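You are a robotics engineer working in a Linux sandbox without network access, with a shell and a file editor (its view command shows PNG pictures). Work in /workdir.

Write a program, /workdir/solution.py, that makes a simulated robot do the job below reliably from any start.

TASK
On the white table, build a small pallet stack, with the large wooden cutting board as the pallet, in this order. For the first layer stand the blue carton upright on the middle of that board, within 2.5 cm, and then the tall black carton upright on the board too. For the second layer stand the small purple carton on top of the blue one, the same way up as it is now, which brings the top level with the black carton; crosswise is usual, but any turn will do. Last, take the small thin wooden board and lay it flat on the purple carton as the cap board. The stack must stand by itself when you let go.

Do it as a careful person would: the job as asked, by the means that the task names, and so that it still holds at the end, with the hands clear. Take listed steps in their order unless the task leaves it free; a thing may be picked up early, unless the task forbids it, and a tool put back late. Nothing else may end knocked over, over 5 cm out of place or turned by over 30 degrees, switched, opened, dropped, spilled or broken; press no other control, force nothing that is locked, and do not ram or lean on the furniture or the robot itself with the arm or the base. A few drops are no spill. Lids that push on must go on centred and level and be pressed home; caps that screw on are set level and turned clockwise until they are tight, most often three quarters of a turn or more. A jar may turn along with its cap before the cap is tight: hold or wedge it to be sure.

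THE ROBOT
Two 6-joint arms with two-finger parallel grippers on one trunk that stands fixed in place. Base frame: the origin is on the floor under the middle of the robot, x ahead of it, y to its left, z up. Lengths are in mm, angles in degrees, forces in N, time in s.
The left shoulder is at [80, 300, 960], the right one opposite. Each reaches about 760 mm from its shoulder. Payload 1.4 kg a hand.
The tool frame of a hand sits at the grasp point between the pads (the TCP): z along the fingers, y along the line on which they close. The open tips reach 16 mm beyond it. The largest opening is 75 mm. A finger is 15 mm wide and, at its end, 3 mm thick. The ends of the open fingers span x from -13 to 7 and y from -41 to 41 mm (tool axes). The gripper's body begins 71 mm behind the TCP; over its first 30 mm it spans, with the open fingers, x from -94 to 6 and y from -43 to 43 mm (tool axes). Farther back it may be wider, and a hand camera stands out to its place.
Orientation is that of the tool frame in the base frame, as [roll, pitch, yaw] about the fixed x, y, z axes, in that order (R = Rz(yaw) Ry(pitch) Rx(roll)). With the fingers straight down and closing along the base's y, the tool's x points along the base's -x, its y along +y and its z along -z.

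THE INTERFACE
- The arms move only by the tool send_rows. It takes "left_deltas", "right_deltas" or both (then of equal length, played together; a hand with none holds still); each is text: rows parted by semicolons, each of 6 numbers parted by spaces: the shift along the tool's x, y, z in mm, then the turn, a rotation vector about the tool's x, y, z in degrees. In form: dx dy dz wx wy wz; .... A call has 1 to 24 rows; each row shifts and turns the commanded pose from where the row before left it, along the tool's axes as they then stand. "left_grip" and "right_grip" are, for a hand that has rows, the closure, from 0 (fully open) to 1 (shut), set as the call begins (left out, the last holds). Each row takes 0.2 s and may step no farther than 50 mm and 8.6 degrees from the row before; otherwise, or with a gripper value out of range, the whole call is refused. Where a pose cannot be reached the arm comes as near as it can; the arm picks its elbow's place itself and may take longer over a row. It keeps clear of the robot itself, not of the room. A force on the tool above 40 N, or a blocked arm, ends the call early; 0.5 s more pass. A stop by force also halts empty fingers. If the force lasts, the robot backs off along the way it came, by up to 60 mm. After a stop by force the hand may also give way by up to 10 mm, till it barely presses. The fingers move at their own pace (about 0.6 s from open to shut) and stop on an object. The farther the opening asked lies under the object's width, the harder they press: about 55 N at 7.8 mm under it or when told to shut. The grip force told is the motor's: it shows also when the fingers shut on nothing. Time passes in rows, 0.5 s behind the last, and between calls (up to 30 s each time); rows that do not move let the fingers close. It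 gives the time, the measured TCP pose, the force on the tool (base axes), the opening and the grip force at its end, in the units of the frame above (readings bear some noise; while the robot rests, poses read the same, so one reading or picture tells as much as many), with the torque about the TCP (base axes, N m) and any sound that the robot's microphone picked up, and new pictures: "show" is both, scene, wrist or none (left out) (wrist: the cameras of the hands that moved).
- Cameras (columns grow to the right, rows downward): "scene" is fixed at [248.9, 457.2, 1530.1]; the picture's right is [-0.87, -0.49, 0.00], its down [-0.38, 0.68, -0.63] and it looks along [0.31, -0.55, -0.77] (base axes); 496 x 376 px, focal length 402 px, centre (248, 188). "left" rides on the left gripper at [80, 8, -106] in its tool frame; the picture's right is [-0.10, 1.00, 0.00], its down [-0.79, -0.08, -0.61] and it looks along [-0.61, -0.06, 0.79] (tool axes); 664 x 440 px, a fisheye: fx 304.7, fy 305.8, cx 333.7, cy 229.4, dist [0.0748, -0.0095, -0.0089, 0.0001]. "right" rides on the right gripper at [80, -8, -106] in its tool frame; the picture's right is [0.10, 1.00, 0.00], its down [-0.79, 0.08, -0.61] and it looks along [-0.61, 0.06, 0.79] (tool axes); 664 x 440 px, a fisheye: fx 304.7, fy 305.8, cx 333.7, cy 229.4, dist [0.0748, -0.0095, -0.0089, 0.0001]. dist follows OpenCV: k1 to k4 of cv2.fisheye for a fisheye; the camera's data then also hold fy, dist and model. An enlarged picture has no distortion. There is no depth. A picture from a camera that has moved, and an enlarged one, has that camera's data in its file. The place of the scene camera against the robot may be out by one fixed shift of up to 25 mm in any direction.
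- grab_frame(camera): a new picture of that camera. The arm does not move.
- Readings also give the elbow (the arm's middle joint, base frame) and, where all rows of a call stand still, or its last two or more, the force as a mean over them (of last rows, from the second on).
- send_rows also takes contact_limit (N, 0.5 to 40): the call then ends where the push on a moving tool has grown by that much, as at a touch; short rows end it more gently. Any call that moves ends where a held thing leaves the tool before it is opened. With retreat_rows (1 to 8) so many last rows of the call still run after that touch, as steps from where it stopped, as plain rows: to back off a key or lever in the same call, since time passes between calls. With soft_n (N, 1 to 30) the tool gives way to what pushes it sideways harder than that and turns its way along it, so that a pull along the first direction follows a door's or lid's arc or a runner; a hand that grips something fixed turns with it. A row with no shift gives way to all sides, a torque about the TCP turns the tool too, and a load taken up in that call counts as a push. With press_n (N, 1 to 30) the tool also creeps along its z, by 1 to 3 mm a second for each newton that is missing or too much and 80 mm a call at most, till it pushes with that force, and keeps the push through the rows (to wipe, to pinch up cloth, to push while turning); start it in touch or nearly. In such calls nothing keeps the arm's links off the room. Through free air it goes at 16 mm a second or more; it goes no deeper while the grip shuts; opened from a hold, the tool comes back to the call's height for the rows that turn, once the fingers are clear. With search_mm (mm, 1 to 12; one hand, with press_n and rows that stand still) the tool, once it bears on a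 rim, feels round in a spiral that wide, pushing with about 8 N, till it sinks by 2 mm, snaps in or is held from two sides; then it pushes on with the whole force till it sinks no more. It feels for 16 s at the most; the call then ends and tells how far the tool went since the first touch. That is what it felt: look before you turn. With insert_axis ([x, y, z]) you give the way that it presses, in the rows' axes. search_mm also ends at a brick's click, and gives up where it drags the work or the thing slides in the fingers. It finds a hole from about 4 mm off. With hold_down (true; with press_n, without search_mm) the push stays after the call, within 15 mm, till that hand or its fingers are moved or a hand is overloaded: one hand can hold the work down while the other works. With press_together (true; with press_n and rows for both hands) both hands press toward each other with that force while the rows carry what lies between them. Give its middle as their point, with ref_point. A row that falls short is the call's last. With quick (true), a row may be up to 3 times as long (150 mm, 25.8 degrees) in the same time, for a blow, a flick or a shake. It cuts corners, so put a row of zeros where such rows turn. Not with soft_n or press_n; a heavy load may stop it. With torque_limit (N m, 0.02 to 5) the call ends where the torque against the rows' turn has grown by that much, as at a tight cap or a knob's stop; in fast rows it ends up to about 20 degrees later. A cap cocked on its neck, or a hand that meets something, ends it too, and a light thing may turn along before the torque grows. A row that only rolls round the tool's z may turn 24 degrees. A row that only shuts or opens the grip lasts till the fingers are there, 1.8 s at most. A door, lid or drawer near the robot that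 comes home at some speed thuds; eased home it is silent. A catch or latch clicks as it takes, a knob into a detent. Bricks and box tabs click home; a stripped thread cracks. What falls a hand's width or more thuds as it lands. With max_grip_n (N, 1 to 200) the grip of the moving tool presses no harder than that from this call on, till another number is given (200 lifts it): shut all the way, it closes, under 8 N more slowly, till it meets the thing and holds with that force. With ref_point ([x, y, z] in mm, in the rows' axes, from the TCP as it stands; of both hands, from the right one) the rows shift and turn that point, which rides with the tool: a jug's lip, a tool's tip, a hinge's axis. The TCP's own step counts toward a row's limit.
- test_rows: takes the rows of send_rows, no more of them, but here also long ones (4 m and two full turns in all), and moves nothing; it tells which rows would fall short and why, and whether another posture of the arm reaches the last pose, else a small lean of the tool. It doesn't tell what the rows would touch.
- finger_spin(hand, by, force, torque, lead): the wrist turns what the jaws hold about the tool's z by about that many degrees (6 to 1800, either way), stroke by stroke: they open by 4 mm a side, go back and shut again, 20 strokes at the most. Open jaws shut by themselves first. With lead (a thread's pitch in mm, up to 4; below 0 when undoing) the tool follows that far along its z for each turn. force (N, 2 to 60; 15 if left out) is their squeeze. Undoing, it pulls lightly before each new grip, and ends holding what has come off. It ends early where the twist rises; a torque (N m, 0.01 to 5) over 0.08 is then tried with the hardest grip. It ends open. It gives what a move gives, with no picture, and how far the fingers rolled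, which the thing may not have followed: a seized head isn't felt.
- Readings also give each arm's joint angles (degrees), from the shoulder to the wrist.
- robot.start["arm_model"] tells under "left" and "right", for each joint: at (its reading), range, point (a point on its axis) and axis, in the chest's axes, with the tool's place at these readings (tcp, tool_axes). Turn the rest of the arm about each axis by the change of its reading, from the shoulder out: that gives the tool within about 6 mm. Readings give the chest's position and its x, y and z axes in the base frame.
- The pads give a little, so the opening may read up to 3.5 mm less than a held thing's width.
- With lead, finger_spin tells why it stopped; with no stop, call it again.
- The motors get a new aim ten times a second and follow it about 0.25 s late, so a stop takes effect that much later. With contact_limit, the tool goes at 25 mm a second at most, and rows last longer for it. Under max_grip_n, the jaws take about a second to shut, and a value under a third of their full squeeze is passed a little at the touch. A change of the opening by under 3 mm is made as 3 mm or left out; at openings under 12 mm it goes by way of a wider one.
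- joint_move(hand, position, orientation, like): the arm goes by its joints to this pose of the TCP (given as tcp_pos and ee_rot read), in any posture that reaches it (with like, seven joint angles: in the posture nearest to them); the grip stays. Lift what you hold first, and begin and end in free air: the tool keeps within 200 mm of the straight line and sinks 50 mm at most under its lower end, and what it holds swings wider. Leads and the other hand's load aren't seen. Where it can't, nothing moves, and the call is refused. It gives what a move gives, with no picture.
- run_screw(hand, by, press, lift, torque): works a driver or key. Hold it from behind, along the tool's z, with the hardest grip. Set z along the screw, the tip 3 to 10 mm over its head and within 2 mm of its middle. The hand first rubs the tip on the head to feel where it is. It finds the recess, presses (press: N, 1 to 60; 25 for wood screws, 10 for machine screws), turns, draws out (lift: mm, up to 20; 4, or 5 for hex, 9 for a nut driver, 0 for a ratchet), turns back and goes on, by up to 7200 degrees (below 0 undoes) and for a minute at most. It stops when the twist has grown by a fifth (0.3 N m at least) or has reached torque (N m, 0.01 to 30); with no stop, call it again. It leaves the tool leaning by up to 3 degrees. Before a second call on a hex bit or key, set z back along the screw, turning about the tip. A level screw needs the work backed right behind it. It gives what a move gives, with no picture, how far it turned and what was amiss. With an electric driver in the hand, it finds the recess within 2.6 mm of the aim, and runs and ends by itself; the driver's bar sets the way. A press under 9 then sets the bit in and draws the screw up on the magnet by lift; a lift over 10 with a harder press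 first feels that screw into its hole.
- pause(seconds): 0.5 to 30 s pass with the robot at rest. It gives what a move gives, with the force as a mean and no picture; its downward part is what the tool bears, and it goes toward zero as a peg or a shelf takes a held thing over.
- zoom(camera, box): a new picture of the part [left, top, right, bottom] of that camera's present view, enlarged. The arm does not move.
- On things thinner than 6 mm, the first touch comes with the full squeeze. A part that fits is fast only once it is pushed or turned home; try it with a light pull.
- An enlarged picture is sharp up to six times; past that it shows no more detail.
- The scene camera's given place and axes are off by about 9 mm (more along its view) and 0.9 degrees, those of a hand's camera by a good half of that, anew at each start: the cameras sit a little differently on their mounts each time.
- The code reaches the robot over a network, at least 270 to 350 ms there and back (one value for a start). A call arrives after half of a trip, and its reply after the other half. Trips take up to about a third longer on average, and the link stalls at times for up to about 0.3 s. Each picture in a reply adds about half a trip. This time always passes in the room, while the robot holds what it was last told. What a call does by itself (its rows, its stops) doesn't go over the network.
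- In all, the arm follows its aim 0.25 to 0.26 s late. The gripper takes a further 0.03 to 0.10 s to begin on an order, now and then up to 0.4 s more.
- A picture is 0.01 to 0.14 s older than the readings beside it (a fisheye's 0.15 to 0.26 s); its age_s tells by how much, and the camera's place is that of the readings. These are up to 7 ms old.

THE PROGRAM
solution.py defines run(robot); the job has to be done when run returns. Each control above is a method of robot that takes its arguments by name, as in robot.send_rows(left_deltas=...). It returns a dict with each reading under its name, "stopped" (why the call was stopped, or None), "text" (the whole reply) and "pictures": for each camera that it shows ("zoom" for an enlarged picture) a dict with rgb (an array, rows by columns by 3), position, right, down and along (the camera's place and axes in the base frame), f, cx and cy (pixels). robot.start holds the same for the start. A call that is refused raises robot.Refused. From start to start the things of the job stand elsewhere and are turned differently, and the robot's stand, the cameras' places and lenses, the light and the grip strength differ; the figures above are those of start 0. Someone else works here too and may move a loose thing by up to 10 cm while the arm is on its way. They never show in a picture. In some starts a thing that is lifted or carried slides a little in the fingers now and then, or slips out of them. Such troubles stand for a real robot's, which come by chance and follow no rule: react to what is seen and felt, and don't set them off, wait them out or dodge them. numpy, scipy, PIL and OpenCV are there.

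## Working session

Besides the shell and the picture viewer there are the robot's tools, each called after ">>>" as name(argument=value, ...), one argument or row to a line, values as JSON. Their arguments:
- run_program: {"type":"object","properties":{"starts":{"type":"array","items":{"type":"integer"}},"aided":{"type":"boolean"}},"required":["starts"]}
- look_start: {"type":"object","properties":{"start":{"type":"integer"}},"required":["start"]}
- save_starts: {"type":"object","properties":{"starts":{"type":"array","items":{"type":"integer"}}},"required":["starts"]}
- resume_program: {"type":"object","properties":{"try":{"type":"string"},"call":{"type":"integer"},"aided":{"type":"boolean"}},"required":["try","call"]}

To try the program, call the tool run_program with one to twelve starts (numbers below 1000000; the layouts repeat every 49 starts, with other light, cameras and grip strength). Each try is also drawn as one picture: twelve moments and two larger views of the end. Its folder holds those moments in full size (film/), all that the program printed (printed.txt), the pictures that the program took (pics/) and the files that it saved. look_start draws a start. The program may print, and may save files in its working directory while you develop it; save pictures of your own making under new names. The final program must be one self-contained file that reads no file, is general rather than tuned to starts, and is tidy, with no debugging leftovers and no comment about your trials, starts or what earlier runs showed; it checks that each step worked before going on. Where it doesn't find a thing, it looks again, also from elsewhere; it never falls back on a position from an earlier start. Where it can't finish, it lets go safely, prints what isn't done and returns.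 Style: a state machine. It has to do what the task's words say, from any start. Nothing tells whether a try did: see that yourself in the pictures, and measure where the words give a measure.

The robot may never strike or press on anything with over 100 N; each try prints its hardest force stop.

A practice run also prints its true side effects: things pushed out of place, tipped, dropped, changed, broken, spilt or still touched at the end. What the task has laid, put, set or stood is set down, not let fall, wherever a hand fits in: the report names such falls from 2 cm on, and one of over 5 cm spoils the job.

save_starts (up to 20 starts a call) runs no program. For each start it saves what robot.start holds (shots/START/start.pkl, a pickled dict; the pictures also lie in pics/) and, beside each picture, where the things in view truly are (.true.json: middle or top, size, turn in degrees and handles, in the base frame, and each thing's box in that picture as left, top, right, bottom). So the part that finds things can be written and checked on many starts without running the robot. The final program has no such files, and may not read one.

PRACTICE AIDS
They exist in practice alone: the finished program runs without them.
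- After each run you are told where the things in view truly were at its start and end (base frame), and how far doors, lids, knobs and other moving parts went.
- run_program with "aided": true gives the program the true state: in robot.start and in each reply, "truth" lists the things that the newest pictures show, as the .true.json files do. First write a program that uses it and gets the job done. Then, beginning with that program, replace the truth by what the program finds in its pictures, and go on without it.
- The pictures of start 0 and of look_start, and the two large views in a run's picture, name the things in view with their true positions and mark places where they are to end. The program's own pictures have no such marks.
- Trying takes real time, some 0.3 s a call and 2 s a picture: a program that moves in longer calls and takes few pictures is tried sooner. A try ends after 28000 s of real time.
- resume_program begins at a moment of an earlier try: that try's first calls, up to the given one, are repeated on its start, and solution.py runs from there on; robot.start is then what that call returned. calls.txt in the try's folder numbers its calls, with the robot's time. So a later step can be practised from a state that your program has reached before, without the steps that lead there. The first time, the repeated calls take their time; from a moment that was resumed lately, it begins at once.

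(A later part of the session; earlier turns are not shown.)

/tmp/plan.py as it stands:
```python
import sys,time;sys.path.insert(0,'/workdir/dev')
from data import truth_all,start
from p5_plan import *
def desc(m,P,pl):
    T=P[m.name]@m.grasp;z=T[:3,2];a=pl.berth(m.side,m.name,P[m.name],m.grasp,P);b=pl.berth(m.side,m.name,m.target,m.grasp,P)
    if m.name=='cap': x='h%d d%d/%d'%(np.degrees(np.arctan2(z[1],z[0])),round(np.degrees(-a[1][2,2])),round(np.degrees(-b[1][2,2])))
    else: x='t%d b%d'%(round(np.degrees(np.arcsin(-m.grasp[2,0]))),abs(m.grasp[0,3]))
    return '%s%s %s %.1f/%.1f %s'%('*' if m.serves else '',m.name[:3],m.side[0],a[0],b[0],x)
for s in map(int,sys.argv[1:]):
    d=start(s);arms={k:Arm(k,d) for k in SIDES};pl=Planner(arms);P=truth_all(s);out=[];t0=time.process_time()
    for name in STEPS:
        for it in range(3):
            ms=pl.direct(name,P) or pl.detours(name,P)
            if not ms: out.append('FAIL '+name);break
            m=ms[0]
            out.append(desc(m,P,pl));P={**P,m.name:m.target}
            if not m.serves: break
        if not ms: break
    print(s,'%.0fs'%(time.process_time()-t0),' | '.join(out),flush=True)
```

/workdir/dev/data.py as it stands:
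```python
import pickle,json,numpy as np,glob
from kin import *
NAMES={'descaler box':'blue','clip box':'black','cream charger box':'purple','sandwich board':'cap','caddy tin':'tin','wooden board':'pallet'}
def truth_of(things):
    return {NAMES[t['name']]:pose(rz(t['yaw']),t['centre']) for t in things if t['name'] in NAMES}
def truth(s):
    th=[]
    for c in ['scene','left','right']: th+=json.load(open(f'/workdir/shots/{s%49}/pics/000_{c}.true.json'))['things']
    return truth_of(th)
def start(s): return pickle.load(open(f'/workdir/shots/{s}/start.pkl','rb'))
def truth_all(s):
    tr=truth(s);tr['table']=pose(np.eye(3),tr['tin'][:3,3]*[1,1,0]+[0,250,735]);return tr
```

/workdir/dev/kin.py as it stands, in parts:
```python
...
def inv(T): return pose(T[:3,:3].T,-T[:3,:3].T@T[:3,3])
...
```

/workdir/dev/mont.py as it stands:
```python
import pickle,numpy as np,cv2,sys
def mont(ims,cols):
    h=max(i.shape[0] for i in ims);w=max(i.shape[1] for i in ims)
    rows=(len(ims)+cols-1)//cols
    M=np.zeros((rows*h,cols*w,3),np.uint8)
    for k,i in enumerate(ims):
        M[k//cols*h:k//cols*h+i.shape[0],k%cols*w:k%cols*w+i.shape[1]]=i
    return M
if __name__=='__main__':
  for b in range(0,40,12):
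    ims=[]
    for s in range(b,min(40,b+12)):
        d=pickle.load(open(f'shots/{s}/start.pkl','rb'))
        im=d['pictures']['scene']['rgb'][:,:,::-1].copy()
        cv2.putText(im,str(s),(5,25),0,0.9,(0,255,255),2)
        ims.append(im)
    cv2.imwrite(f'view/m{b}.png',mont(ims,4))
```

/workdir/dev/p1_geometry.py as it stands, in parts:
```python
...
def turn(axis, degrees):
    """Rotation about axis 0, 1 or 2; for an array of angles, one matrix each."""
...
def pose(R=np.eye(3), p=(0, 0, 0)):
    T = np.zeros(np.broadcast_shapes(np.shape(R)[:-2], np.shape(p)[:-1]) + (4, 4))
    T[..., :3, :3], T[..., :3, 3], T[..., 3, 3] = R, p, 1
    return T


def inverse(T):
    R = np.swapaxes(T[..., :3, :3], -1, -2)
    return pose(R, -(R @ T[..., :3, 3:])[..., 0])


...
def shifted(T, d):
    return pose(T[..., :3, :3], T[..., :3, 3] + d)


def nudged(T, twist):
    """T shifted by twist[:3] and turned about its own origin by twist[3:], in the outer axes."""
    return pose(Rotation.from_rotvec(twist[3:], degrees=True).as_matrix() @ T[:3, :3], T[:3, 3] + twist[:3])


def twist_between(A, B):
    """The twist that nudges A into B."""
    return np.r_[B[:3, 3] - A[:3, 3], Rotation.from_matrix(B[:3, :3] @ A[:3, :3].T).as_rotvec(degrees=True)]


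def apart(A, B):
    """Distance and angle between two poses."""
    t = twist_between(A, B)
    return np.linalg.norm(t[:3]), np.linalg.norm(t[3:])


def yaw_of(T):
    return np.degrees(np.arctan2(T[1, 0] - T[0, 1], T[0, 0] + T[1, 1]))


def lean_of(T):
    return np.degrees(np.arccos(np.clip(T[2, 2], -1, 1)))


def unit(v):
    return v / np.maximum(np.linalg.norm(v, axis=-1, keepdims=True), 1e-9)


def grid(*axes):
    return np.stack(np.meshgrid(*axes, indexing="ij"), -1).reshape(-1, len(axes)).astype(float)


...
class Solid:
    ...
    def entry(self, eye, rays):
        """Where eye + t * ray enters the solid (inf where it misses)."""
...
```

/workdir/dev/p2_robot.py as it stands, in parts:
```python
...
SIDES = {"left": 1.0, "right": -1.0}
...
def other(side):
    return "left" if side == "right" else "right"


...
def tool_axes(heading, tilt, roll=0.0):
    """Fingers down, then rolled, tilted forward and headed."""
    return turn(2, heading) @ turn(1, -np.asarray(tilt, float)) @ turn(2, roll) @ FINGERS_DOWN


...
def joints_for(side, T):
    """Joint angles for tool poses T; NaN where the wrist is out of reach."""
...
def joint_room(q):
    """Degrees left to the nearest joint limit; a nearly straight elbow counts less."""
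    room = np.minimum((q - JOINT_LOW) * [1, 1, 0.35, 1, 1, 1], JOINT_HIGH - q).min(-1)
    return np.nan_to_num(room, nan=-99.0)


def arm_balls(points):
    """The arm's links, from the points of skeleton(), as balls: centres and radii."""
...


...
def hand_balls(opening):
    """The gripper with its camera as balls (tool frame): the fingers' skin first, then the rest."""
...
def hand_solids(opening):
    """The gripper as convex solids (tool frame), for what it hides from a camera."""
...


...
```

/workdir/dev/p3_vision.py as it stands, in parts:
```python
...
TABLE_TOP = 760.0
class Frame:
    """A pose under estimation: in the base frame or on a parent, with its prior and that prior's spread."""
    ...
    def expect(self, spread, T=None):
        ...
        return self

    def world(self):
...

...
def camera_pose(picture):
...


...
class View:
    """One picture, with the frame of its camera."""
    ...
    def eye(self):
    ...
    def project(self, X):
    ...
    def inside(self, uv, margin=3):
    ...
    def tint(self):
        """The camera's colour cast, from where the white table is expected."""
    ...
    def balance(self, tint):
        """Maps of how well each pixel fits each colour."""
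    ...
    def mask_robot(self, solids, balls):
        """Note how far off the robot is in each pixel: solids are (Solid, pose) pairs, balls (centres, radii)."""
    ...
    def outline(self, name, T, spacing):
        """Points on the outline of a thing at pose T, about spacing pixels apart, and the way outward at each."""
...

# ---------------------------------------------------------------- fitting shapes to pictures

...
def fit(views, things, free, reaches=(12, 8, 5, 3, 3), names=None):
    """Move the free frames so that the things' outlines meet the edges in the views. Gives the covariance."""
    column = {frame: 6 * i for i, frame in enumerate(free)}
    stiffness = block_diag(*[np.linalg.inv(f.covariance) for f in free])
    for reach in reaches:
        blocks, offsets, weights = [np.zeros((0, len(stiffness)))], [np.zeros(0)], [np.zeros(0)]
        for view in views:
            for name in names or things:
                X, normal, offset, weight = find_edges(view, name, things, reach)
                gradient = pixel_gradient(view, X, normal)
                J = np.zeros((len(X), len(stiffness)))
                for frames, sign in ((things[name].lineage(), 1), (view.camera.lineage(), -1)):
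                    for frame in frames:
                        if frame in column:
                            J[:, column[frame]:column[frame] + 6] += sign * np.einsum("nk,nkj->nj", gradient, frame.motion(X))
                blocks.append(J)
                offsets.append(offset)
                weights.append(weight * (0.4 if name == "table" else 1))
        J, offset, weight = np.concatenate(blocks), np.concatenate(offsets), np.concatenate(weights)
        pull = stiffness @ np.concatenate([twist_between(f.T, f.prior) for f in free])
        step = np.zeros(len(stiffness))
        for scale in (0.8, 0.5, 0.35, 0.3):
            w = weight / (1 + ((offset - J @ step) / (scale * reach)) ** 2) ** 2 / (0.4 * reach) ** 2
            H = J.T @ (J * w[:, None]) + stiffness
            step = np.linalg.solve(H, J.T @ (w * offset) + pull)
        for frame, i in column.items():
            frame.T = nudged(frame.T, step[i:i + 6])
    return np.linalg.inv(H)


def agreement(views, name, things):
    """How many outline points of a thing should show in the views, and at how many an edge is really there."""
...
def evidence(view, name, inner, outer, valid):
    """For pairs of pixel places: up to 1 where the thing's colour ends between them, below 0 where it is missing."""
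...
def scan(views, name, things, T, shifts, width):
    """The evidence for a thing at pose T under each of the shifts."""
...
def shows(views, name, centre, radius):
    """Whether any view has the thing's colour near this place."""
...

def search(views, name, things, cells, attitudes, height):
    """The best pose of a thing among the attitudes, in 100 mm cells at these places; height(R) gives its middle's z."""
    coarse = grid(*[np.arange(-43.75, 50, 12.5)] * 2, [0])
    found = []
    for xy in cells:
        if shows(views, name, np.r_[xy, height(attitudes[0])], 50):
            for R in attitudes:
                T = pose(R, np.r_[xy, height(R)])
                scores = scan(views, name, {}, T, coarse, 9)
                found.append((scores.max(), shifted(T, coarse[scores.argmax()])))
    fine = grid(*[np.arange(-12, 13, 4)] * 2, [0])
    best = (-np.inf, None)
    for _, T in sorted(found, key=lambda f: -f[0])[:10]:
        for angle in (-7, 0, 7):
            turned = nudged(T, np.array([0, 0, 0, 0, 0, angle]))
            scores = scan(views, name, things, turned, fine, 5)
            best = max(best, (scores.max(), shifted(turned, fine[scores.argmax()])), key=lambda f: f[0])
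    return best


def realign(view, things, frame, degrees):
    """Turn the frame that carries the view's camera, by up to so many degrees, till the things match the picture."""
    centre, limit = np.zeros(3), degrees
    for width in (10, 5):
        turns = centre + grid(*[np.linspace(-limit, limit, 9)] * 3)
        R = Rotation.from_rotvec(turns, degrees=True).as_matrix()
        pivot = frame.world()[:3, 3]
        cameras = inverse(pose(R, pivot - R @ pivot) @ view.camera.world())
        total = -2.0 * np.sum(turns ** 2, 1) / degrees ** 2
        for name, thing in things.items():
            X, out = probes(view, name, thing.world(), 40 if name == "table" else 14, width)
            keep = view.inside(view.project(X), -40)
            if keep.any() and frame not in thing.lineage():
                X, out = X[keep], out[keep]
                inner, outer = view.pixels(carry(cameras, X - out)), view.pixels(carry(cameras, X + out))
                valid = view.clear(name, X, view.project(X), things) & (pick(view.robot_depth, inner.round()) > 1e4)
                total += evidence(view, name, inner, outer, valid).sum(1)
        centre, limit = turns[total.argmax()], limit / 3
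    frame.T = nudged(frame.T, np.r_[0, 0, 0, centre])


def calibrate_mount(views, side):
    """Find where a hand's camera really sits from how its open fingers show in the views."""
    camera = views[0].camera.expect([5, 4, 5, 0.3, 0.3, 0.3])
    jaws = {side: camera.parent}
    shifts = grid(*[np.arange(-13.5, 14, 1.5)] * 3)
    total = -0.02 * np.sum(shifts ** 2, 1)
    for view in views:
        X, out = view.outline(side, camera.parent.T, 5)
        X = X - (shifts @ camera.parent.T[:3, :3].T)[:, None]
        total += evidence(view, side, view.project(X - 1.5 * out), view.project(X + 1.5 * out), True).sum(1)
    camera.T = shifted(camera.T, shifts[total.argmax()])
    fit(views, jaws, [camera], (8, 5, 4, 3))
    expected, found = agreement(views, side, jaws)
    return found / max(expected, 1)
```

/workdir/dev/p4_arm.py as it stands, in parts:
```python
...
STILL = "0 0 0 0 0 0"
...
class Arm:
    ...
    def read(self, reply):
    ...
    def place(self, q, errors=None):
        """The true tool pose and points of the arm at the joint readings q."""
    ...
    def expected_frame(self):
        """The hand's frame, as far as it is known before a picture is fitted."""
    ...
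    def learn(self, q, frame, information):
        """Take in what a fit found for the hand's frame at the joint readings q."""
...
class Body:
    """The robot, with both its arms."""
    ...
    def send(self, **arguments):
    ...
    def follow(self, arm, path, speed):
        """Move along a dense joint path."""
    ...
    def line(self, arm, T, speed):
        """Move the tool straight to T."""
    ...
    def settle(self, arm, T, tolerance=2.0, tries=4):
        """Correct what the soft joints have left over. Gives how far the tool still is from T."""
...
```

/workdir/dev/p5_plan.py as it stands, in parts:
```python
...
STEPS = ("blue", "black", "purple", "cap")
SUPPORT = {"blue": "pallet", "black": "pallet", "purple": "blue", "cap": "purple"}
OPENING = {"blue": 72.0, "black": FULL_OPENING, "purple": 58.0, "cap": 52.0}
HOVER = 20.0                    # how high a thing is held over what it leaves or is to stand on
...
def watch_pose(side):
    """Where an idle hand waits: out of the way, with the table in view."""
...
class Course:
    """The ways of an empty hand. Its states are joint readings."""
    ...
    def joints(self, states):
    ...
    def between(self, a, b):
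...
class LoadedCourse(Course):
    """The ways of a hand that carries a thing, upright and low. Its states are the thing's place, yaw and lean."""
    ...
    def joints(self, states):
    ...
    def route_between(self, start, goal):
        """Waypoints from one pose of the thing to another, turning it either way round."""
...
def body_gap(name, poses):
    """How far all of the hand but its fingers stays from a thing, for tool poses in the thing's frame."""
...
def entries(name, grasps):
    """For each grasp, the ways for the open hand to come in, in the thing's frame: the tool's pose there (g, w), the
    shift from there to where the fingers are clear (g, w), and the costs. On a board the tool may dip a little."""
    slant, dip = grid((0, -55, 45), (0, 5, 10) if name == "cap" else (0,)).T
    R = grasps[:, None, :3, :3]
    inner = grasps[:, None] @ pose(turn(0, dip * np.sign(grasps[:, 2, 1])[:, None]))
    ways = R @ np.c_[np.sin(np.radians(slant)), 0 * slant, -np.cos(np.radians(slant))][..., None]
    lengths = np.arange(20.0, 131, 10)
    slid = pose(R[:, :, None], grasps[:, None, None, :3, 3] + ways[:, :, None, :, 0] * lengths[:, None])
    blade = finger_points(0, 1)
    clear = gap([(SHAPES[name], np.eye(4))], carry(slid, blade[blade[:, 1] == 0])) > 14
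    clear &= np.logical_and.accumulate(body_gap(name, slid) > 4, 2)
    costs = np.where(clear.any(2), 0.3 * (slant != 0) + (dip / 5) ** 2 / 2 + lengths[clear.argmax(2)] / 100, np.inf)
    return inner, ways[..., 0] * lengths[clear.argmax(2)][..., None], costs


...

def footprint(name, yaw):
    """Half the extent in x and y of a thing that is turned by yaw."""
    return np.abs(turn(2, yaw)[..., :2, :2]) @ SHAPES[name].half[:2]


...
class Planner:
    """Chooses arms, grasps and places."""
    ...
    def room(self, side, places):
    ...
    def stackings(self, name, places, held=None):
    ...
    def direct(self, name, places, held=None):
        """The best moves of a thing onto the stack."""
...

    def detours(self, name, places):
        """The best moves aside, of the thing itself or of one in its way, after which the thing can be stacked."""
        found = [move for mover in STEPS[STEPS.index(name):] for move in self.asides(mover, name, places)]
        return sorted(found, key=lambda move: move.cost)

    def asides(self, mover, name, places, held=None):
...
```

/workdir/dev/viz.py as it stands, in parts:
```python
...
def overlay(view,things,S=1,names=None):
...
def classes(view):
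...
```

```bash
cd /workdir; ls runs/005_start0/pics | head -8; df -h /workdir | tail -1; python - <<'E'
p='dev/p3_vision.py';s=open(p).read()
s=s.replace('''    """Move the free frames so that the things' outlines meet the edges in the views. Gives the covariance."""''','''    """Move the free frames so that the things' outlines meet the edges in the views. Gives each one's information."""''')
s=s.replace("    return np.linalg.inv(H)\n","    return {frame: H[i:i + 6, i:i + 6] for frame, i in column.items()}\n")
a=s.index("def search(");b=s.index("def realign(")
s=s[:a]+'''def search(views, name, things, starts):
    """The best evidence for a thing within 50 mm of any of these poses, and its pose there."""
    coarse = grid(*[np.arange(-43.75, 50, 12.5)] * 2, [0])
    found = []
    for T in starts:
        scores = scan(views, name, {}, T, coarse, 9)
        found.append((scores.max(), shifted(T, coarse[scores.argmax()])))
    fine = grid(*[np.arange(-12, 13, 4)] * 2, [0])
    best = (-np.inf, None)
    for _, T in sorted(found, key=lambda f: -f[0])[:10]:
        for angle in (0, -7, 7):
            turned = nudged(T, np.array([0, 0, 0, 0, 0, angle]))
            scores = scan(views, name, things, turned, fine, 5)
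            best = max(best, (scores.max(), shifted(turned, fine[scores.argmax()])), key=lambda f: f[0])
    return best


'''+s[b:]
a=s.index("def calibrate_mount(")
s=s[:a]+'''def calibrate_mount(views, side, mount):
    """Where a hand's camera really sits, from how its open fingers show in these views."""
    jaws = {side: Frame(np.eye(4))}
    camera = Frame(mount).expect([5, 4, 5, 0.3, 0.3, 0.3])
    shifts = grid(*[np.arange(-13.5, 14, 1.5)] * 3)
    total = -0.02 * np.sum(shifts ** 2, 1)
    for view in views:
        view.camera = camera
        X, out = view.outline(side, np.eye(4), 5)
        X = X - shifts[:, None]
        total += evidence(view, side, view.project(X - 1.5 * out), view.project(X + 1.5 * out), True).sum(1)
    camera.T = shifted(camera.T, shifts[total.argmax()])
    fit(views, jaws, [camera], (8, 5, 4, 3))
    return camera.T
'''
open(p,'w').write(s)
p='dev/p5_plan.py';s=open(p).read()
s=s.replace("np.logical_and.accumulate(body_gap(name, slid) > 4, 2)","np.logical_and.accumulate(body_gap(name, slid) > np.minimum(body_gap(name, grasps) - 1, 4)[:, None, None], 2)")
s=s.replace('''def footprint(''','''def top_of(name, T):
    return carry(T, SHAPES[name].corners)[:, 2].max()


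def bearer_of(name, T, places):
    """The thing on which one at pose T rests: the highest under its middle."""
    under = [n for n in BEARERS[name] if n in places and top_of(n, places[n]) < T[2, 3] + 3
             and (np.abs(carry(inverse(places[n]), T[None, :3, 3])[0, :2]) < SHAPES[n].half[:2]).all()]
    return max(under, key=lambda n: top_of(n, places[n]), default="table")


def resting(name, inner, grasp, bearer, T):
    """The inner tool pose, raised so far that the thing in its grasp just rests on its bearer at pose T."""
    corners = carry(grasp @ inverse(inner) @ T, SHAPES[bearer].corners)
    return shifted(inner, (corners[:, 2].max() + SHAPES[name].half[2]) * UP) if name == "cap" else inner


def footprint(''')
s=s.replace('''OPENING = {''','''BEARERS = {"pallet": ("table",), "tin": ("table",), "blue": ("table", "pallet"), "black": ("table", "pallet"),
           "purple": ("table", "pallet", "blue"), "cap": ("tin", "purple", "table", "pallet")}
OPENING = {''',1)
s=s.replace('''    def detours(self''','''    def options(self, name, places):
        """The moves toward stacking a thing, best first. Where the direct way is tight, making room comes first."""
        moves = self.stackings(name, places)
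        if moves and moves[0].cost < 6:
            return self.direct(name, places)
        detours = self.detours(name, places)
        if moves and (not detours or detours[0].cost > moves[0].cost + self.slack(name, detours[0], places)):
            return self.direct(name, places) + detours
        return detours + self.direct(name, places)

    def slack(self, name, move, places):
        return 0

    def detours(self''')
open(p,'w').write(s)
E
cat > dev/p6_scene.py <<'E'
from p5_plan import *  #DEV


# ---------------------------------------------------------------- where the things are

AT_REST = [1.5, 1.5, 0.2, 0.03, 0.03, 1.0]          # spreads of a frame's twist: shift, then turn
ROUGH = [15, 15, 0.2, 0.03, 0.03, 6]
IN_HAND = [3, 1.2, 3, 1.5, 4, 1.5]
WORK_ZONE = grid((300, 930), (-480, 360), (760, 900))


def enough(expected, found):
    return found > 0.42 * expected


class Shot:
    """A hand camera's picture, and how the robot stood for it."""

    def __init__(self, arm, picture, arms):
        self.arm, self.picture, self.q = arm, picture, arm.q
        self.postures = [(a, a.q, a.opening) for a in arms.values()]
        self.hand = arm.expected_frame()
        self.view = View(picture, Frame(arm.mount, self.hand))


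def hide_robot(view, postures, own=None):
    """Mark in a view where the arms and hands are."""
    solids, centres, radii = [], [], []
    for arm, q, opening in postures:
        T, points = arm.place(q)
        solids += [(solid, view.camera.parent.T if arm is own else T) for solid in hand_solids(opening)]
        (links, link_radii), (hand, hand_radii) = arm_balls(points), hand_balls(opening)
        if arm is not own:
            centres += [links, carry(T, hand[-8:])]
            radii += [link_radii, hand_radii[-8:]]
    return view.mask_robot(solids, (np.concatenate(centres), np.concatenate(radii)))


class Scene:
    """The things on the table and in the hand, as the cameras show them."""

    def __init__(self, body):
        self.body, self.arms = body, body.arms
        self.things = {}
        self.held, self.holder = None, None
        self.lost = set()

    def places(self):
        if self.held:
            self.things[self.held].parent = Frame(self.holder.hand())
        return {name: frame.world() for name, frame in self.things.items()}

    def take(self, name, arm, grasp):
        self.held, self.holder = name, arm
        self.things[name] = Frame(inverse(grasp), Frame(arm.hand()))

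    def grasp(self):
        return inverse(self.things[self.held].T)

    def release(self):
        name, T = self.held, self.places()[self.held]
        self.held, self.holder = None, None
        self.put(name, T)

    def put(self, name, T):
        """Take a thing to rest near T, flat on its nearest face."""
        axis = np.abs(T[2, :3]).argmax()
        up = T[:3, axis] * np.sign(T[2, axis])
        tip = np.cross(up, UP)
        T = nudged(T, np.r_[0, 0, 0, unit(tip) * np.degrees(np.arcsin(min(np.linalg.norm(tip), 1)))])
        if name != "table":
            places = self.places()
            bearer = bearer_of(name, T, places)
            T[2, 3] = top_of(bearer, places[bearer]) + SHAPES[name].half[axis]
        self.things[name] = Frame(T).expect(ROUGH)

    def shoot(self, *arms):
        reply = self.body.send(**{arm.side + "_deltas": STILL for arm in arms}, show="wrist")
        return [Shot(arm, reply["pictures"][arm.side], self.arms) for arm in arms]

    def overview(self):
        """The fixed camera's view of the table, enlarged."""
        picture = self.body.robot.start["pictures"]["scene"]
        whole = View(picture, Frame(camera_pose(picture)))
        uv = whole.project(WORK_ZONE)
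        box = np.r_[np.maximum(uv.min(0), 0), np.minimum(uv.max(0), whole.size)]
        picture = self.body.robot.zoom(camera="scene", box=[int(v) for v in box])["pictures"]["zoom"]
        view = View(picture, Frame(camera_pose(picture)).expect([12, 12, 12, 0.9, 0.9, 0.9]))
        return hide_robot(view.balance(view.tint()), [(arm, arm.q, arm.opening) for arm in self.arms.values()])

    def starts(self, views, name, bearers, near, reach, lying):
        """Poses from which to search for a thing: on these bearers, within reach of a place, and where its colour shows."""
        rests = [np.eye(3)] + ([turn(0, 90), turn(1, 90)] if lying else [])
        poses = []
        for bearer in bearers:
            T = self.things[bearer].world()
            counts = np.ceil(SHAPES[bearer].half[:2] / 50 - 0.01)
            cells = carry(T, grid(*[100 * (np.arange(n) - (n - 1) / 2) for n in counts], [SHAPES[bearer].half[2]]))
            for cell in cells[np.linalg.norm(cells[:, :2] - near[:2], axis=1) < reach + 70]:
                for R in rests:
                    middle = cell + np.abs(R[2]) @ SHAPES[name].half * UP
                    if shows(views, name, middle, 50):
                        poses += [pose(turn(2, yaw) @ R, middle) for yaw in range(0, 1 if name == "tin" else 180, 15)]
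        return poses

    def find(self, views, name, near=np.zeros(2), reach=np.inf, lying=False, bearers=None):
        """Search for a thing. What is found is kept if its edges agree better with the views than the known pose's."""
        known = self.things.get(name)
        if name == "table":
            starts = [pose(p=(x, y, TABLE_TOP - SHAPES[name].half[2])) for x in (520, 620, 720) for y in (-170, -70, 30)]
        else:
            bearers = [n for n in bearers or BEARERS[name] if n in self.things and n != self.held]
            starts = self.starts(views, name, bearers, near, reach, lying)
        score, T = search(views, name, self.things, starts)
        if score < 3:
            return False
        before = self.rating(views, name) if known else 0
        self.put(name, T)
        fit(views, self.things, [self.things[name]], (6, 4, 3), [name])
        better = self.rating(views, name) > max(1.2 * before, 0) + 3
        if not better:
            self.things.pop(name)
            self.things.update({name: known} if known else {})
        return better

    def rating(self, views, name):
        expected, found = agreement(views, name, self.things)
        return found - 0.2 * expected

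    def survey(self, overview, shots):
        """Find all things and the errors of the arms, from the fixed camera's view and from shots of the open hands."""
        for arm in self.arms.values():
            own = [shot for shot in shots if shot.arm is arm]
            arm.tint = np.median([shot.view.tint() for shot in own], 0)
            arm.mount = calibrate_mount([shot.view.balance(arm.tint) for shot in own], arm.side, arm.mount)
            for shot in own:
                shot.view.camera = Frame(arm.mount, shot.hand)
                hide_robot(shot.view, shot.postures, arm)
        self.things = {}
        order = ("table", "pallet", "tin", "blue", "black", "purple", "cap")
        for name in order:
            if self.things or name == "table":
                self.find([overview], name)
        if "table" not in self.things:
            return False
        for shot in shots:
            realign(shot.view, self.things, shot.hand, 9)
            fit([shot.view], self.things, [shot.hand])
        views = [overview] + [shot.view for shot in shots]
        cameras = [overview.camera] + [shot.hand for shot in shots]
        fit(views, self.things, cameras + list(self.things.values()), (8, 5, 4))
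        for name in order[1:]:
            if name not in self.things or not enough(*agreement(views[1:], name, self.things)):
                self.find(views[1::2], name)
        for shot in shots:
            if not self.aligned(shot.view):
                shot.hand.T = shot.hand.prior
                realign(shot.view, self.things, shot.hand, 9)
        information = fit(views, self.things, cameras + list(self.things.values()))
        good = [shot for shot in shots if self.aligned(shot.view)]
        for shot in good:
            shot.arm.learn(shot.q, shot.hand, information[shot.hand])
        self.lost = {name for name in order if name not in self.things}
        DEBUG("survey", self, shots, views)  #DEV
        return not self.lost and all(sum(shot.arm is arm for shot in good) > 1 for arm in self.arms.values())

    def aligned(self, view):
        return enough(*np.sum([agreement([view], name, self.things) for name in self.things if name != "table"], 0))

    def find_in_hand(self, views):
        """Search the slides and swings that a thing can make between the fingers."""
        frame, hand = self.things[self.held], self.things[self.held].parent.T
        shifts = grid(np.arange(-24, 25, 3), [0], np.arange(-24, 25, 3))
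        best = (-np.inf, None)
        for angle in range(-40, 41, 5):
            T = pose(turn(1, angle)) @ frame.T
            scores = scan(views, self.held, self.things, hand @ T, shifts @ hand[:3, :3].T, 4)
            best = max(best, (scores.max(), shifted(T, shifts[scores.argmax()])), key=lambda f: f[0])
        before, known = self.rating(views, self.held), frame.T
        fit(views, self.things, [frame.expect(IN_HAND, best[1])], (8, 5, 3), [self.held])
        better = self.rating(views, self.held) > max(1.2 * before, 0) + 3
        frame.expect(IN_HAND, frame.T if better else known)
        return better

    def look(self):
        """Bring all poses up to date from both hands' cameras."""
        shots = self.shoot(*self.arms.values())
        views = [hide_robot(shot.view.balance(shot.arm.tint), shot.postures, shot.arm) for shot in shots]
        for shot in shots:
            if shot.arm is self.holder:
                self.things[self.held].parent = shot.hand
        for name, frame in self.things.items():
            frame.expect(IN_HAND if name == self.held else AT_REST)

        def adjust():
            free = [shot.hand for shot in shots] + [frame for name, frame in self.things.items() if name != "table"]
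            for frame in free:
                frame.T = frame.prior
            return fit(views, self.things, free)

        information = adjust()
        changed = False
        for name in [n for n in self.things if n != "table"]:
            expected, found = agreement(views, name, self.things)
            if expected > 12 and found < 0.55 * expected:
                if name == self.held:
                    changed |= self.find_in_hand(views)
                elif self.find(views, name, self.things[name].T[:2, 3], 130):
                    self.things[name].expect(AT_REST)
                    changed = True
        if changed:
            information = adjust()
        for shot in shots:
            shot.arm.learn(shot.q, shot.hand, information[shot.hand])
        DEBUG("look", self, shots, views)  #DEV


DEBUG = lambda *a: None  #DEV
E
cat > dev/p7_job.py <<'E'
from p6_scene import *  #DEV


# ---------------------------------------------------------------- the job

FAST, CARRY_SPEED, SLOW = 36.0, 22.0, 10.0          # the most mm in a row of 0.2 s
GRIP_FORCE = {"blue": 18.0, "black": 18.0, "purple": 18.0, "cap": 45.0}
WIDTH = {"blue": 50.0, "black": 60.0, "purple": 40.0, "cap": 10.0}
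# Tool poses from which a hand surveys the table, as for the left one: x, y, z, heading, tilt.
VANTAGES = [(390, 200, 1040, -10, 25), (480, 330, 1050, -75, 30), (450, 20, 1060, 40, 35), (520, 170, 1085, -25, 52)]


def moved(before, after):
    """The things that stand clearly elsewhere now."""
    return [name for name in after if name not in before
            or np.abs(carry(after[name], SHAPES[name].corners) - carry(before[name], SHAPES[name].corners)).max() > 12]


class Job:
    """The state machine. Each state is a method that gives the next one."""

    def __init__(self, robot):
        self.body = Body(robot)
        self.arms = self.body.arms
        self.scene = Scene(self.body)
        self.planner = Planner(self.arms)
        self.move = None
        self.attempts = 0

    def run(self):
        state = self.survey
        while state:
            LOG(state.__name__, self)  #DEV
            state = state()

    # ---- helpers

    def travel(self, arm, T):
        """Take an empty hand to T. False if there is no way."""
        course = Course(self.planner.room(arm.side, self.scene.places()))
        route = course.route(arm.q, [arm.joints(T)])
        for a, b in zip(route or [], (route or [])[1:]):
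            self.body.follow(arm, course.between(a, b), FAST)
        return route is not None

    def go_home(self, arm):
        return apart(arm.hand(), watch_pose(arm.side))[0] < 40 or self.travel(arm, watch_pose(arm.side))

    def fault(self, name):
        """What keeps a thing from counting as stacked, or None."""
        places = self.scene.places()
        T, support = places[name], SUPPORT[name]
        if name == self.scene.held or lean_of(T) > 5 or bearer_of(name, T, places) != support:
            return "it is not on the " + support
        offset = np.linalg.norm(T[:2, 3] - places[support][:2, 3])
        if name != "black" and offset > (20 if name == "blue" else 13):
            return "it is off the middle of the " + support
        return None

    def berth(self, T):
        return self.planner.berth(self.move.side, self.move.name, T, self.move.grasp, self.scene.places())

    def at_rest(self, T):
        """The tool pose at which the thing in its grasp rests at T."""
        places, name = self.scene.places(), self.move.name
        bearer = bearer_of(name, T, places)
        return resting(name, self.berth(T)[1], self.move.grasp, bearer, places[bearer])

    # ---- states

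    def survey(self):
        for arm in self.arms.values():
            if arm.hand()[2, 3] < 990:
                self.body.line(arm, pose(tool_axes(0, 15), np.r_[arm.hand()[:2, 3], 1005]), CARRY_SPEED)
            self.go_home(arm)
        overview = self.scene.overview()
        shots = self.scene.shoot(*self.arms.values())
        for arm in self.arms.values():
            s = SIDES[arm.side]
            for x, y, z, heading, tilt in VANTAGES:
                if self.travel(arm, pose(tool_axes(s * heading, tilt), (x, s * y, z))):
                    shots += self.scene.shoot(arm)
            self.go_home(arm)
        return self.choose if self.scene.survey(overview, shots) else self.finish

    def choose(self):
        places = self.scene.places()
        name = next((n for n in STEPS if self.fault(n)), None)
        self.attempts += 1
        if name is None or self.attempts > 14:
            return self.finish
        moves = self.planner.options(name, places)
        if not moves:
            return self.finish
        self.move = moves[0]
        return self.fetch

    def fetch(self):
        arm, name = self.arms[self.move.side], self.move.name
        before = self.scene.places()
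        if not (self.go_home(self.arms[other(arm.side)]) and self.travel(arm, self.berth(before[name])[2])):
            return self.finish
        self.body.grip(arm, OPENING[name])
        self.scene.look()
        if moved(before, self.scene.places()) or np.isinf(self.berth(self.scene.places()[name])[0]):
            return self.choose
        return self.enter

    def enter(self):
        arm, name = self.arms[self.move.side], self.move.name
        before = self.scene.places()
        _, inner, outer = self.berth(before[name])
        way = twist_between(outer, inner)
        for share in (0.15, 0.5, 1):
            self.body.line(arm, nudged(outer, share * way), SLOW)
            self.body.settle(arm, nudged(outer, share * way), 2.5)
        self.scene.look()
        if name in moved(before, self.scene.places()):
            self.body.line(arm, outer, SLOW)
            return self.choose
        return self.grip

    def grip(self):
        arm, name = self.arms[self.move.side], self.move.name
        T = self.at_rest(self.scene.places()[name])
        self.body.settle(arm, T, 2.0)
        self.body.grip(arm, 0, GRIP_FORCE[name])
        LOG("gripped", self)  #DEV
        if abs(arm.opening - WIDTH[name] + 1) > 5:
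            return self.finish
        self.scene.take(name, arm, self.move.grasp if name == "cap" else inverse(self.scene.places()[name]) @ arm.hand())
        self.body.line(arm, shifted(arm.hand(), (HOVER + 4) * UP), SLOW)
        self.scene.look()
        return self.carry

    def carry(self):
        arm, name = self.arms[self.move.side], self.move.name
        places = self.scene.places()
        held = (arm.side, self.scene.grasp())
        serves = self.move.serves
        for move in self.planner.asides(name, serves, places, held) if serves else self.planner.direct(name, places, held):
            self.move = move
            course = LoadedCourse(self.planner.room(arm.side, places), name, move.grasp)
            route = course.route_between(places[name], shifted(self.at_rest(move.target), HOVER * UP) @ inverse(move.grasp))
            if route:
                break
        else:
            return self.finish
        for a, b in zip(route, route[1:]):
            self.body.follow(arm, course.joints(course.between(a, b)), CARRY_SPEED)
        self.scene.look()
        self.bearer = bearer_of(name, move.target, places)
        self.on_bearer = inverse(places[self.bearer]) @ move.target
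        if set(moved(places, self.scene.places())) - {name}:
            return self.carry
        return self.set_down

    def set_down(self):
        arm, name = self.arms[self.move.side], self.move.name
        for height in (8, -1):
            self.move.grasp = self.scene.grasp()
            self.move.target = self.scene.places()[self.bearer] @ self.on_bearer
            T = shifted(self.at_rest(self.move.target), height * UP)
            self.body.line(arm, T, SLOW / 2)
            self.body.settle(arm, T, 2.0, 2)
            self.scene.look()
        return self.let_go

    def let_go(self):
        arm, name = self.arms[self.move.side], self.move.name
        _, inner, outer = self.berth(self.move.target)
        self.body.grip(arm, OPENING[name])
        self.scene.release()
        LOG("released", self)  #DEV
        self.body.settle(arm, inner, 4.0, 1)
        self.body.line(arm, outer, SLOW)
        self.scene.look()
        return self.choose

    def finish(self):
        for arm in self.arms.values():
            self.go_home(arm)
        for name in STEPS:
            print(name, self.fault(name) or "is stacked")
        return None


LOG = lambda *a: None  #DEV


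def run(robot):
    Job(robot).run()
E
cat > dev/harness.py <<'E'
"""Dev wrapper: records replies, logs estimates against truth."""
import pickle,time,copy,sys,os
import p6_scene,p7_job
from p7_job import *
from data import truth_of
np.set_printoptions(precision=1,suppress=True,linewidth=200)
class Rec:
    def __init__(s,robot):
        s.robot=robot;s.start=robot.start;s.Refused=robot.Refused;s.log=[('start',{},s.pack(robot.start))];s.last=robot.start;s.truth={}
    def pack(s,r):
        r=dict(r);r['pictures']={k:{**p,'rgb':cv2.imencode('.png',p['rgb'])[1]} for k,p in r.get('pictures',{}).items()};return r
    def __getattr__(s,n):
        f=getattr(s.robot,n)
        def g(**k):
            r=f(**k);s.log.append((n,k,s.pack(r)))
            if 'time' in r: s.last=r
            if r.get('truth'): s.truth={**s.truth,**truth_of(r['truth'])};s.fresh=truth_of(r['truth'])
            if r.get('stopped'): out('STOPPED',r['stopped'])
            for l in r['text'].split('\n'):
                if l.startswith(('sound','heard')) or 'thud' in l: out('SOUND',l)
            return r
        return g
F=None;R=None;T0=time.process_time()
def out(*a): print(*a,file=F,flush=True)
def ratio(v,n,th):
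    e,f=agreement(v,n,th);return '%d/%d'%(f,e)
def debug(kind,sc,shots,views):
    P=sc.places();tr=getattr(R,'fresh',{});s=[]
    if kind=='survey':
        tr=R.truth
        out(' views',[' '.join(ratio([v],n,sc.things) for n in sc.things) for v in views])
    common=[n for n in tr if n in P and n!=sc.held and n!='tin']
    for n in sc.things:
        t='%s %s'%(n[:3].upper() if n==sc.held else n[:3],'+'.join(ratio([v],n,sc.things) for v in views) if kind=='look' else ratio(views,n,sc.things))
        if n in tr:
            e=P[n][:3,3]-tr[n][:3,3];t+='(%.0f,%.0f,%.0f,%.0f)'%(*e,(yaw_of(P[n])-yaw_of(tr[n])+90)%180-90 if n!='tin' else 0)
        s.append(t)
    out('  [%d]'%(len(R.log)-1),' '.join(s[1:]))
    if kind=='look':
        out('     hands',*[twist_between(h.hand.prior,h.hand.T) for h in shots],*(['inhand',twist_between(sc.things[sc.held].prior,sc.things[sc.held].T),'lean %.1f'%lean_of(P[sc.held]),'z',np.round([P[sc.held][2,3],tr[sc.held][2,3] if sc.held in tr else 0],1)] if sc.held else []))
def log(state,job):
    m=job.move;x=''
    if m and state in('fetch','set_down'): x='%s %s cost %.1f serves %s tilt %.0f target %s'%(m.name,m.side,m.cost,m.serves,np.degrees(np.arcsin(-m.grasp[2,0])),m.target[:3,3])
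    if m and state in('gripped','released','let_go','carry'): a=job.arms[m.side];x='open %.1f force %s grip %s'%(a.opening,np.array(R.last[m.side+'_force']),R.last[m.side+'_grasp_force'])
    out('%s t=%.0f cpu=%.0f'%(state,R.last['time'],time.process_time()-T0),x)
p6_scene.DEBUG=debug;p7_job.LOG=log
def run(robot):
    global F,R
    F=open('trace.txt','w');R=Rec(robot)
    try: p7_job.run(R)
    finally: pickle.dump(R.log,open('log.pkl','wb'))
E
cat > solution.py <<'E'
import sys;sys.path.insert(0,'/workdir/dev')
from harness import run
E
cd dev; python -c "
from p7_job import *
for x,y,z,h,t in VANTAGES:
    q=joints_for('left',pose(tool_axes(h,t),(x,y,z)));print(q.round(),joint_room(q))
import json;print(json.load(open('../shots/0/pics/000_scene.true.json'))['things'][0])"
```

```text
000_left.json
000_left.png
000_right.json
000_right.png
000_scene.json
000_scene.png
005_left.json
005_left.png
/dev/vda        252G  1.9G   80G   3% /
[18.  4. 88. 64. 93.  7.] 24.43505501388148
[-10.  43.  29. 106.  60. -84.] -17.96177497969694
[ 43.  nan  nan  nan 125.  81.] -99.0
[13. 11. 82. 36. 81. -7.] 23.712081625564885
{'name': 'descaler box', 'centre': [691.0, 152.0, 825.0], 'size': [90.0, 50.0, 130.0], 'yaw': 0.0, 'tilt': 0, 'foot_top_z': [760.0, 890.0], 'box': [110, 201, 169, 258]}
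```

```bash
cd /workdir/dev; python -c "
from p7_job import *
from data import truth_all,start,read
d=start(0);pic=d['pictures']['left'];mount=inverse(read(d,'left'))@camera_pose(pic)
X=np.concatenate([carry(T,SHAPES[n].corners[::max(1,len(SHAPES[n].corners)//8)]) for s in range(40) for n,T in truth_all(s).items() if n!='table'])
for x,y,z,h,t in [(400,300,1020,-65,25),(420,300,1030,-60,35),(440,330,1030,-55,35),(400,150,1020,35,30),(380,130,1020,25,30),(420,150,1025,40,35),(390, 200, 1030, -10, 22),(520, 170, 1070, -25, 48)]:
    T=pose(tool_axes(h,t),(x,y,z));q=joints_for('left',T);c,r=hand_balls(75)
    v=View(pic,Frame(T@mount));vis=v.inside(v.project(X),10)
    for so in hand_solids(75): vis&=so.entry(mount[:3,3],(X-v.eye())@T[:3,:3])>1
    print((x,y,z,h,t),q.round(),joint_room(q).round(),(carry(T,c)[:,2]-r).min().round(),vis.mean().round(2))
"
```

```text
(400, 300, 1020, -65, 25) [ -5.  10.  84.  77.  67. -68.] 11.0 1003.0 0.9
(420, 300, 1030, -60, 35) [ -9.  10.  83.  72.  58. -65.] 16.0 1013.0 0.89
(440, 330, 1030, -55, 35) [-13.  15.  78.  72.  58. -64.] 16.0 1013.0 0.86
(400, 150, 1020, 35, 30) [ 30.  14.  80.  72. 117.  62.] 16.0 1003.0 0.39
(380, 130, 1020, 25, 30) [ 34.  10.  85.  68. 115.  55.] 20.0 1003.0 0.51
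(420, 150, 1025, 40, 35) [ 31.  18.  75.  74. 123.  67.] 14.0 1008.0 0.34
(390, 200, 1030, -10, 22) [17.  6. 87. 65. 93.  7.] 23.0 1013.0 0.95
(520, 170, 1070, -25, 48) [14. 14. 79. 40. 82. -8.] 23.0 1054.0 0.59
```

```bash
cd /workdir/dev; sed -i 's/^VANTAGES = .*/VANTAGES = [(420, 300, 1025, -62, 30), (390, 200, 1030, -10, 22), (350, 20, 1020, 15, 30), (520, 170, 1060, -25, 45)]/' p7_job.py; python -c "
from p7_job import *
for x,y,z,h,t in VANTAGES:
    q=joints_for('left',pose(tool_axes(h,t),(x,y,z)));print(q.round(),joint_room(q))"
```

```text
[ -7.  13.  81.  75.  62. -66.] 13.127801024044885
[17.  6. 87. 65. 93.  7.] 22.891444527219363
[ 50.  22.  70.  74. 117.  61.] 13.550715808063089
[14. 16. 77. 43. 82. -8.] 22.011989354834324
```

>>> run_program(
  starts=[18],
  aided=true,
)

```text
start 18: the program ran to its end; ended at 67 s after 26 calls; force stops 0; side effects: none; picture: runs/009_start18/film.png
truly, at the start (base frame, mm): descaler box middle [724.0, 158.0, 825.0], turned 0.0 degrees; fruit board top [577.0, -49.0, 774.0], turned 85.0 degrees; clip box middle [427.0, 209.0, 862.0], turned 2.0 degrees; cream charger box middle [495.0, -343.0, 795.0], turned -176.0 degrees; sandwich board middle [620.0, -320.0, 885.0], turned 0.0 degrees; caddy tin middle [620.0, -320.0, 820.0], turned 0.0 degrees; wooden board middle [577.0, -49.0, 767.0], turned 85.0 degrees; menu wedge middle [700.0, 460.0, 665.0], turned -90.0 degrees; spare hopper middle [730.0, 620.0, 690.0], turned 0.0 degrees
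truly, at the end (base frame, mm): descaler box middle [724.0, 158.0, 825.0], turned 0.0 degrees; fruit board top [577.0, -49.0, 774.0], turned 85.0 degrees; clip box middle [427.0, 209.0, 862.0], turned 2.0 degrees; cream charger box middle [495.0, -343.0, 795.0], turned -176.0 degrees; sandwich board middle [620.0, -320.0, 885.0], turned 0.0 degrees; bean-to-cup steam wand middle [308.0, -840.0, 1106.0], turned to -0.0 degrees (shut 0.0, open 50.0); caddy tin middle [620.0, -320.0, 820.0], turned 0.0 degrees
truly, parts that move: bean-to-cup steam wand turns from 0 (shut) to 50 (open) degrees: -0 at the start, -0 to -0 on the way, -0 at the end
blue it is not on the pallet
black it is not on the pallet
purple it is not on the blue
cap it is not on the purple
```

```bash
cd /workdir; cat $(ls -d runs/* | tail -1)/trace.txt
```

```text
survey t=0 cpu=0 
 views ['7/77 57/64 52/52 24/32 0/64 10/40 9/57', '1/51 20/20 35/37 19/22 7/18 9/18 46/56', '11/60 34/34 6/12 40/44 8/21 13/36 18/38', '15/59 27/27 50/52 9/9 10/29 14/28 39/96', '6/59 56/56 31/35 30/31 12/65 12/32 72/89', '2/39 71/71 37/44 27/28 35/71 18/45 72/84', '0/34 40/40 35/50 33/34 3/39 13/36 0/0', '10/52 46/54 32/38 15/16 8/38 3/49 2/2', '12/64 58/58 9/9 43/51 19/58 7/41 40/60', '2/43 69/69 27/32 37/40 34/71 17/44 66/76', '0/44 14/14 42/48 0/0 21/54 0/13 12/33']
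  [26] pal 492/507(3,-10,-0,-1) blu 360/409(7,-10,0,-1) pur 281/307(-0,-10,-0,-0) cap 157/528(-43,331,-106,-6) tin 120/382(1,-12,0,0) bla 380/591(5,-7,1,-0)
choose t=67 cpu=11 
finish t=67 cpu=14 
```

```bash
cd /workdir; cat > dev/replay.py <<'E'
"""Replay a recorded run offline."""
import pickle,glob,sys
import harness,p6_scene,p7_job
from p7_job import *
from viz import overlay,classes
from mont import mont
def unpack(r):
    r=dict(r);r['pictures']={k:{**p,'rgb':cv2.imdecode(p['rgb'],1)} for k,p in r.get('pictures',{}).items()};return r
class End(Exception): pass
class Replay:
    class Refused(Exception): pass
    def __init__(s,d):
        s.log=pickle.load(open(d+'/log.pkl','rb'));s.start=unpack(s.log[0][2]);s.i=0
    def __getattr__(s,n):
        def g(**k):
            s.i+=1
            if s.i>=len(s.log) or s.log[s.i][0]!=n or s.log[s.i][1].get('show')!=k.get('show'): raise End(s.i)
            return unpack(s.log[s.i][2])
        return g
def rundir(x): return sorted(glob.glob('/workdir/runs/'+x+'*'))[-1]
def survey_data(d):
    """Scene with the survey's inputs, without planning."""
    R=Replay(d);body=Body(R);sc=Scene(body);shots=[];ov=None
    for i,(n,k,r) in enumerate(R.log[1:],1):
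        if n=='zoom':
            if ov is not None: break
            R.i=i-1;ov=sc.overview();continue
        if 'left_grip' in k or 'right_grip' in k: break
        if 'left_tcp_pos' not in r: continue
        for a in body.arms.values(): a.read(r)
        if k.get('show'):
            r=unpack(r);shots+=[Shot(body.arms[s],r['pictures'][s],body.arms) for s in SIDES if s in r['pictures']]
    return sc,ov,shots
E
cat > /tmp/t.py <<'E'
import sys;sys.path.insert(0,'/workdir/dev')
from replay import *
p6_scene.DEBUG=lambda *a:None
sc,ov,shots=survey_data(rundir('009'))
sc.survey(ov,shots)
print(sc.things['table'].T[:3,3])
V=[ov]+[s.view for s in shots]
cv2.imwrite('view/a.png',mont([overlay(ov,sc.things),classes(ov),overlay(V[4],sc.things),classes(V[4]),overlay(V[8],sc.things),classes(V[8])],2))
E
python /tmp/t.py
```

```text
[617.8 -98.8 735. ]
```

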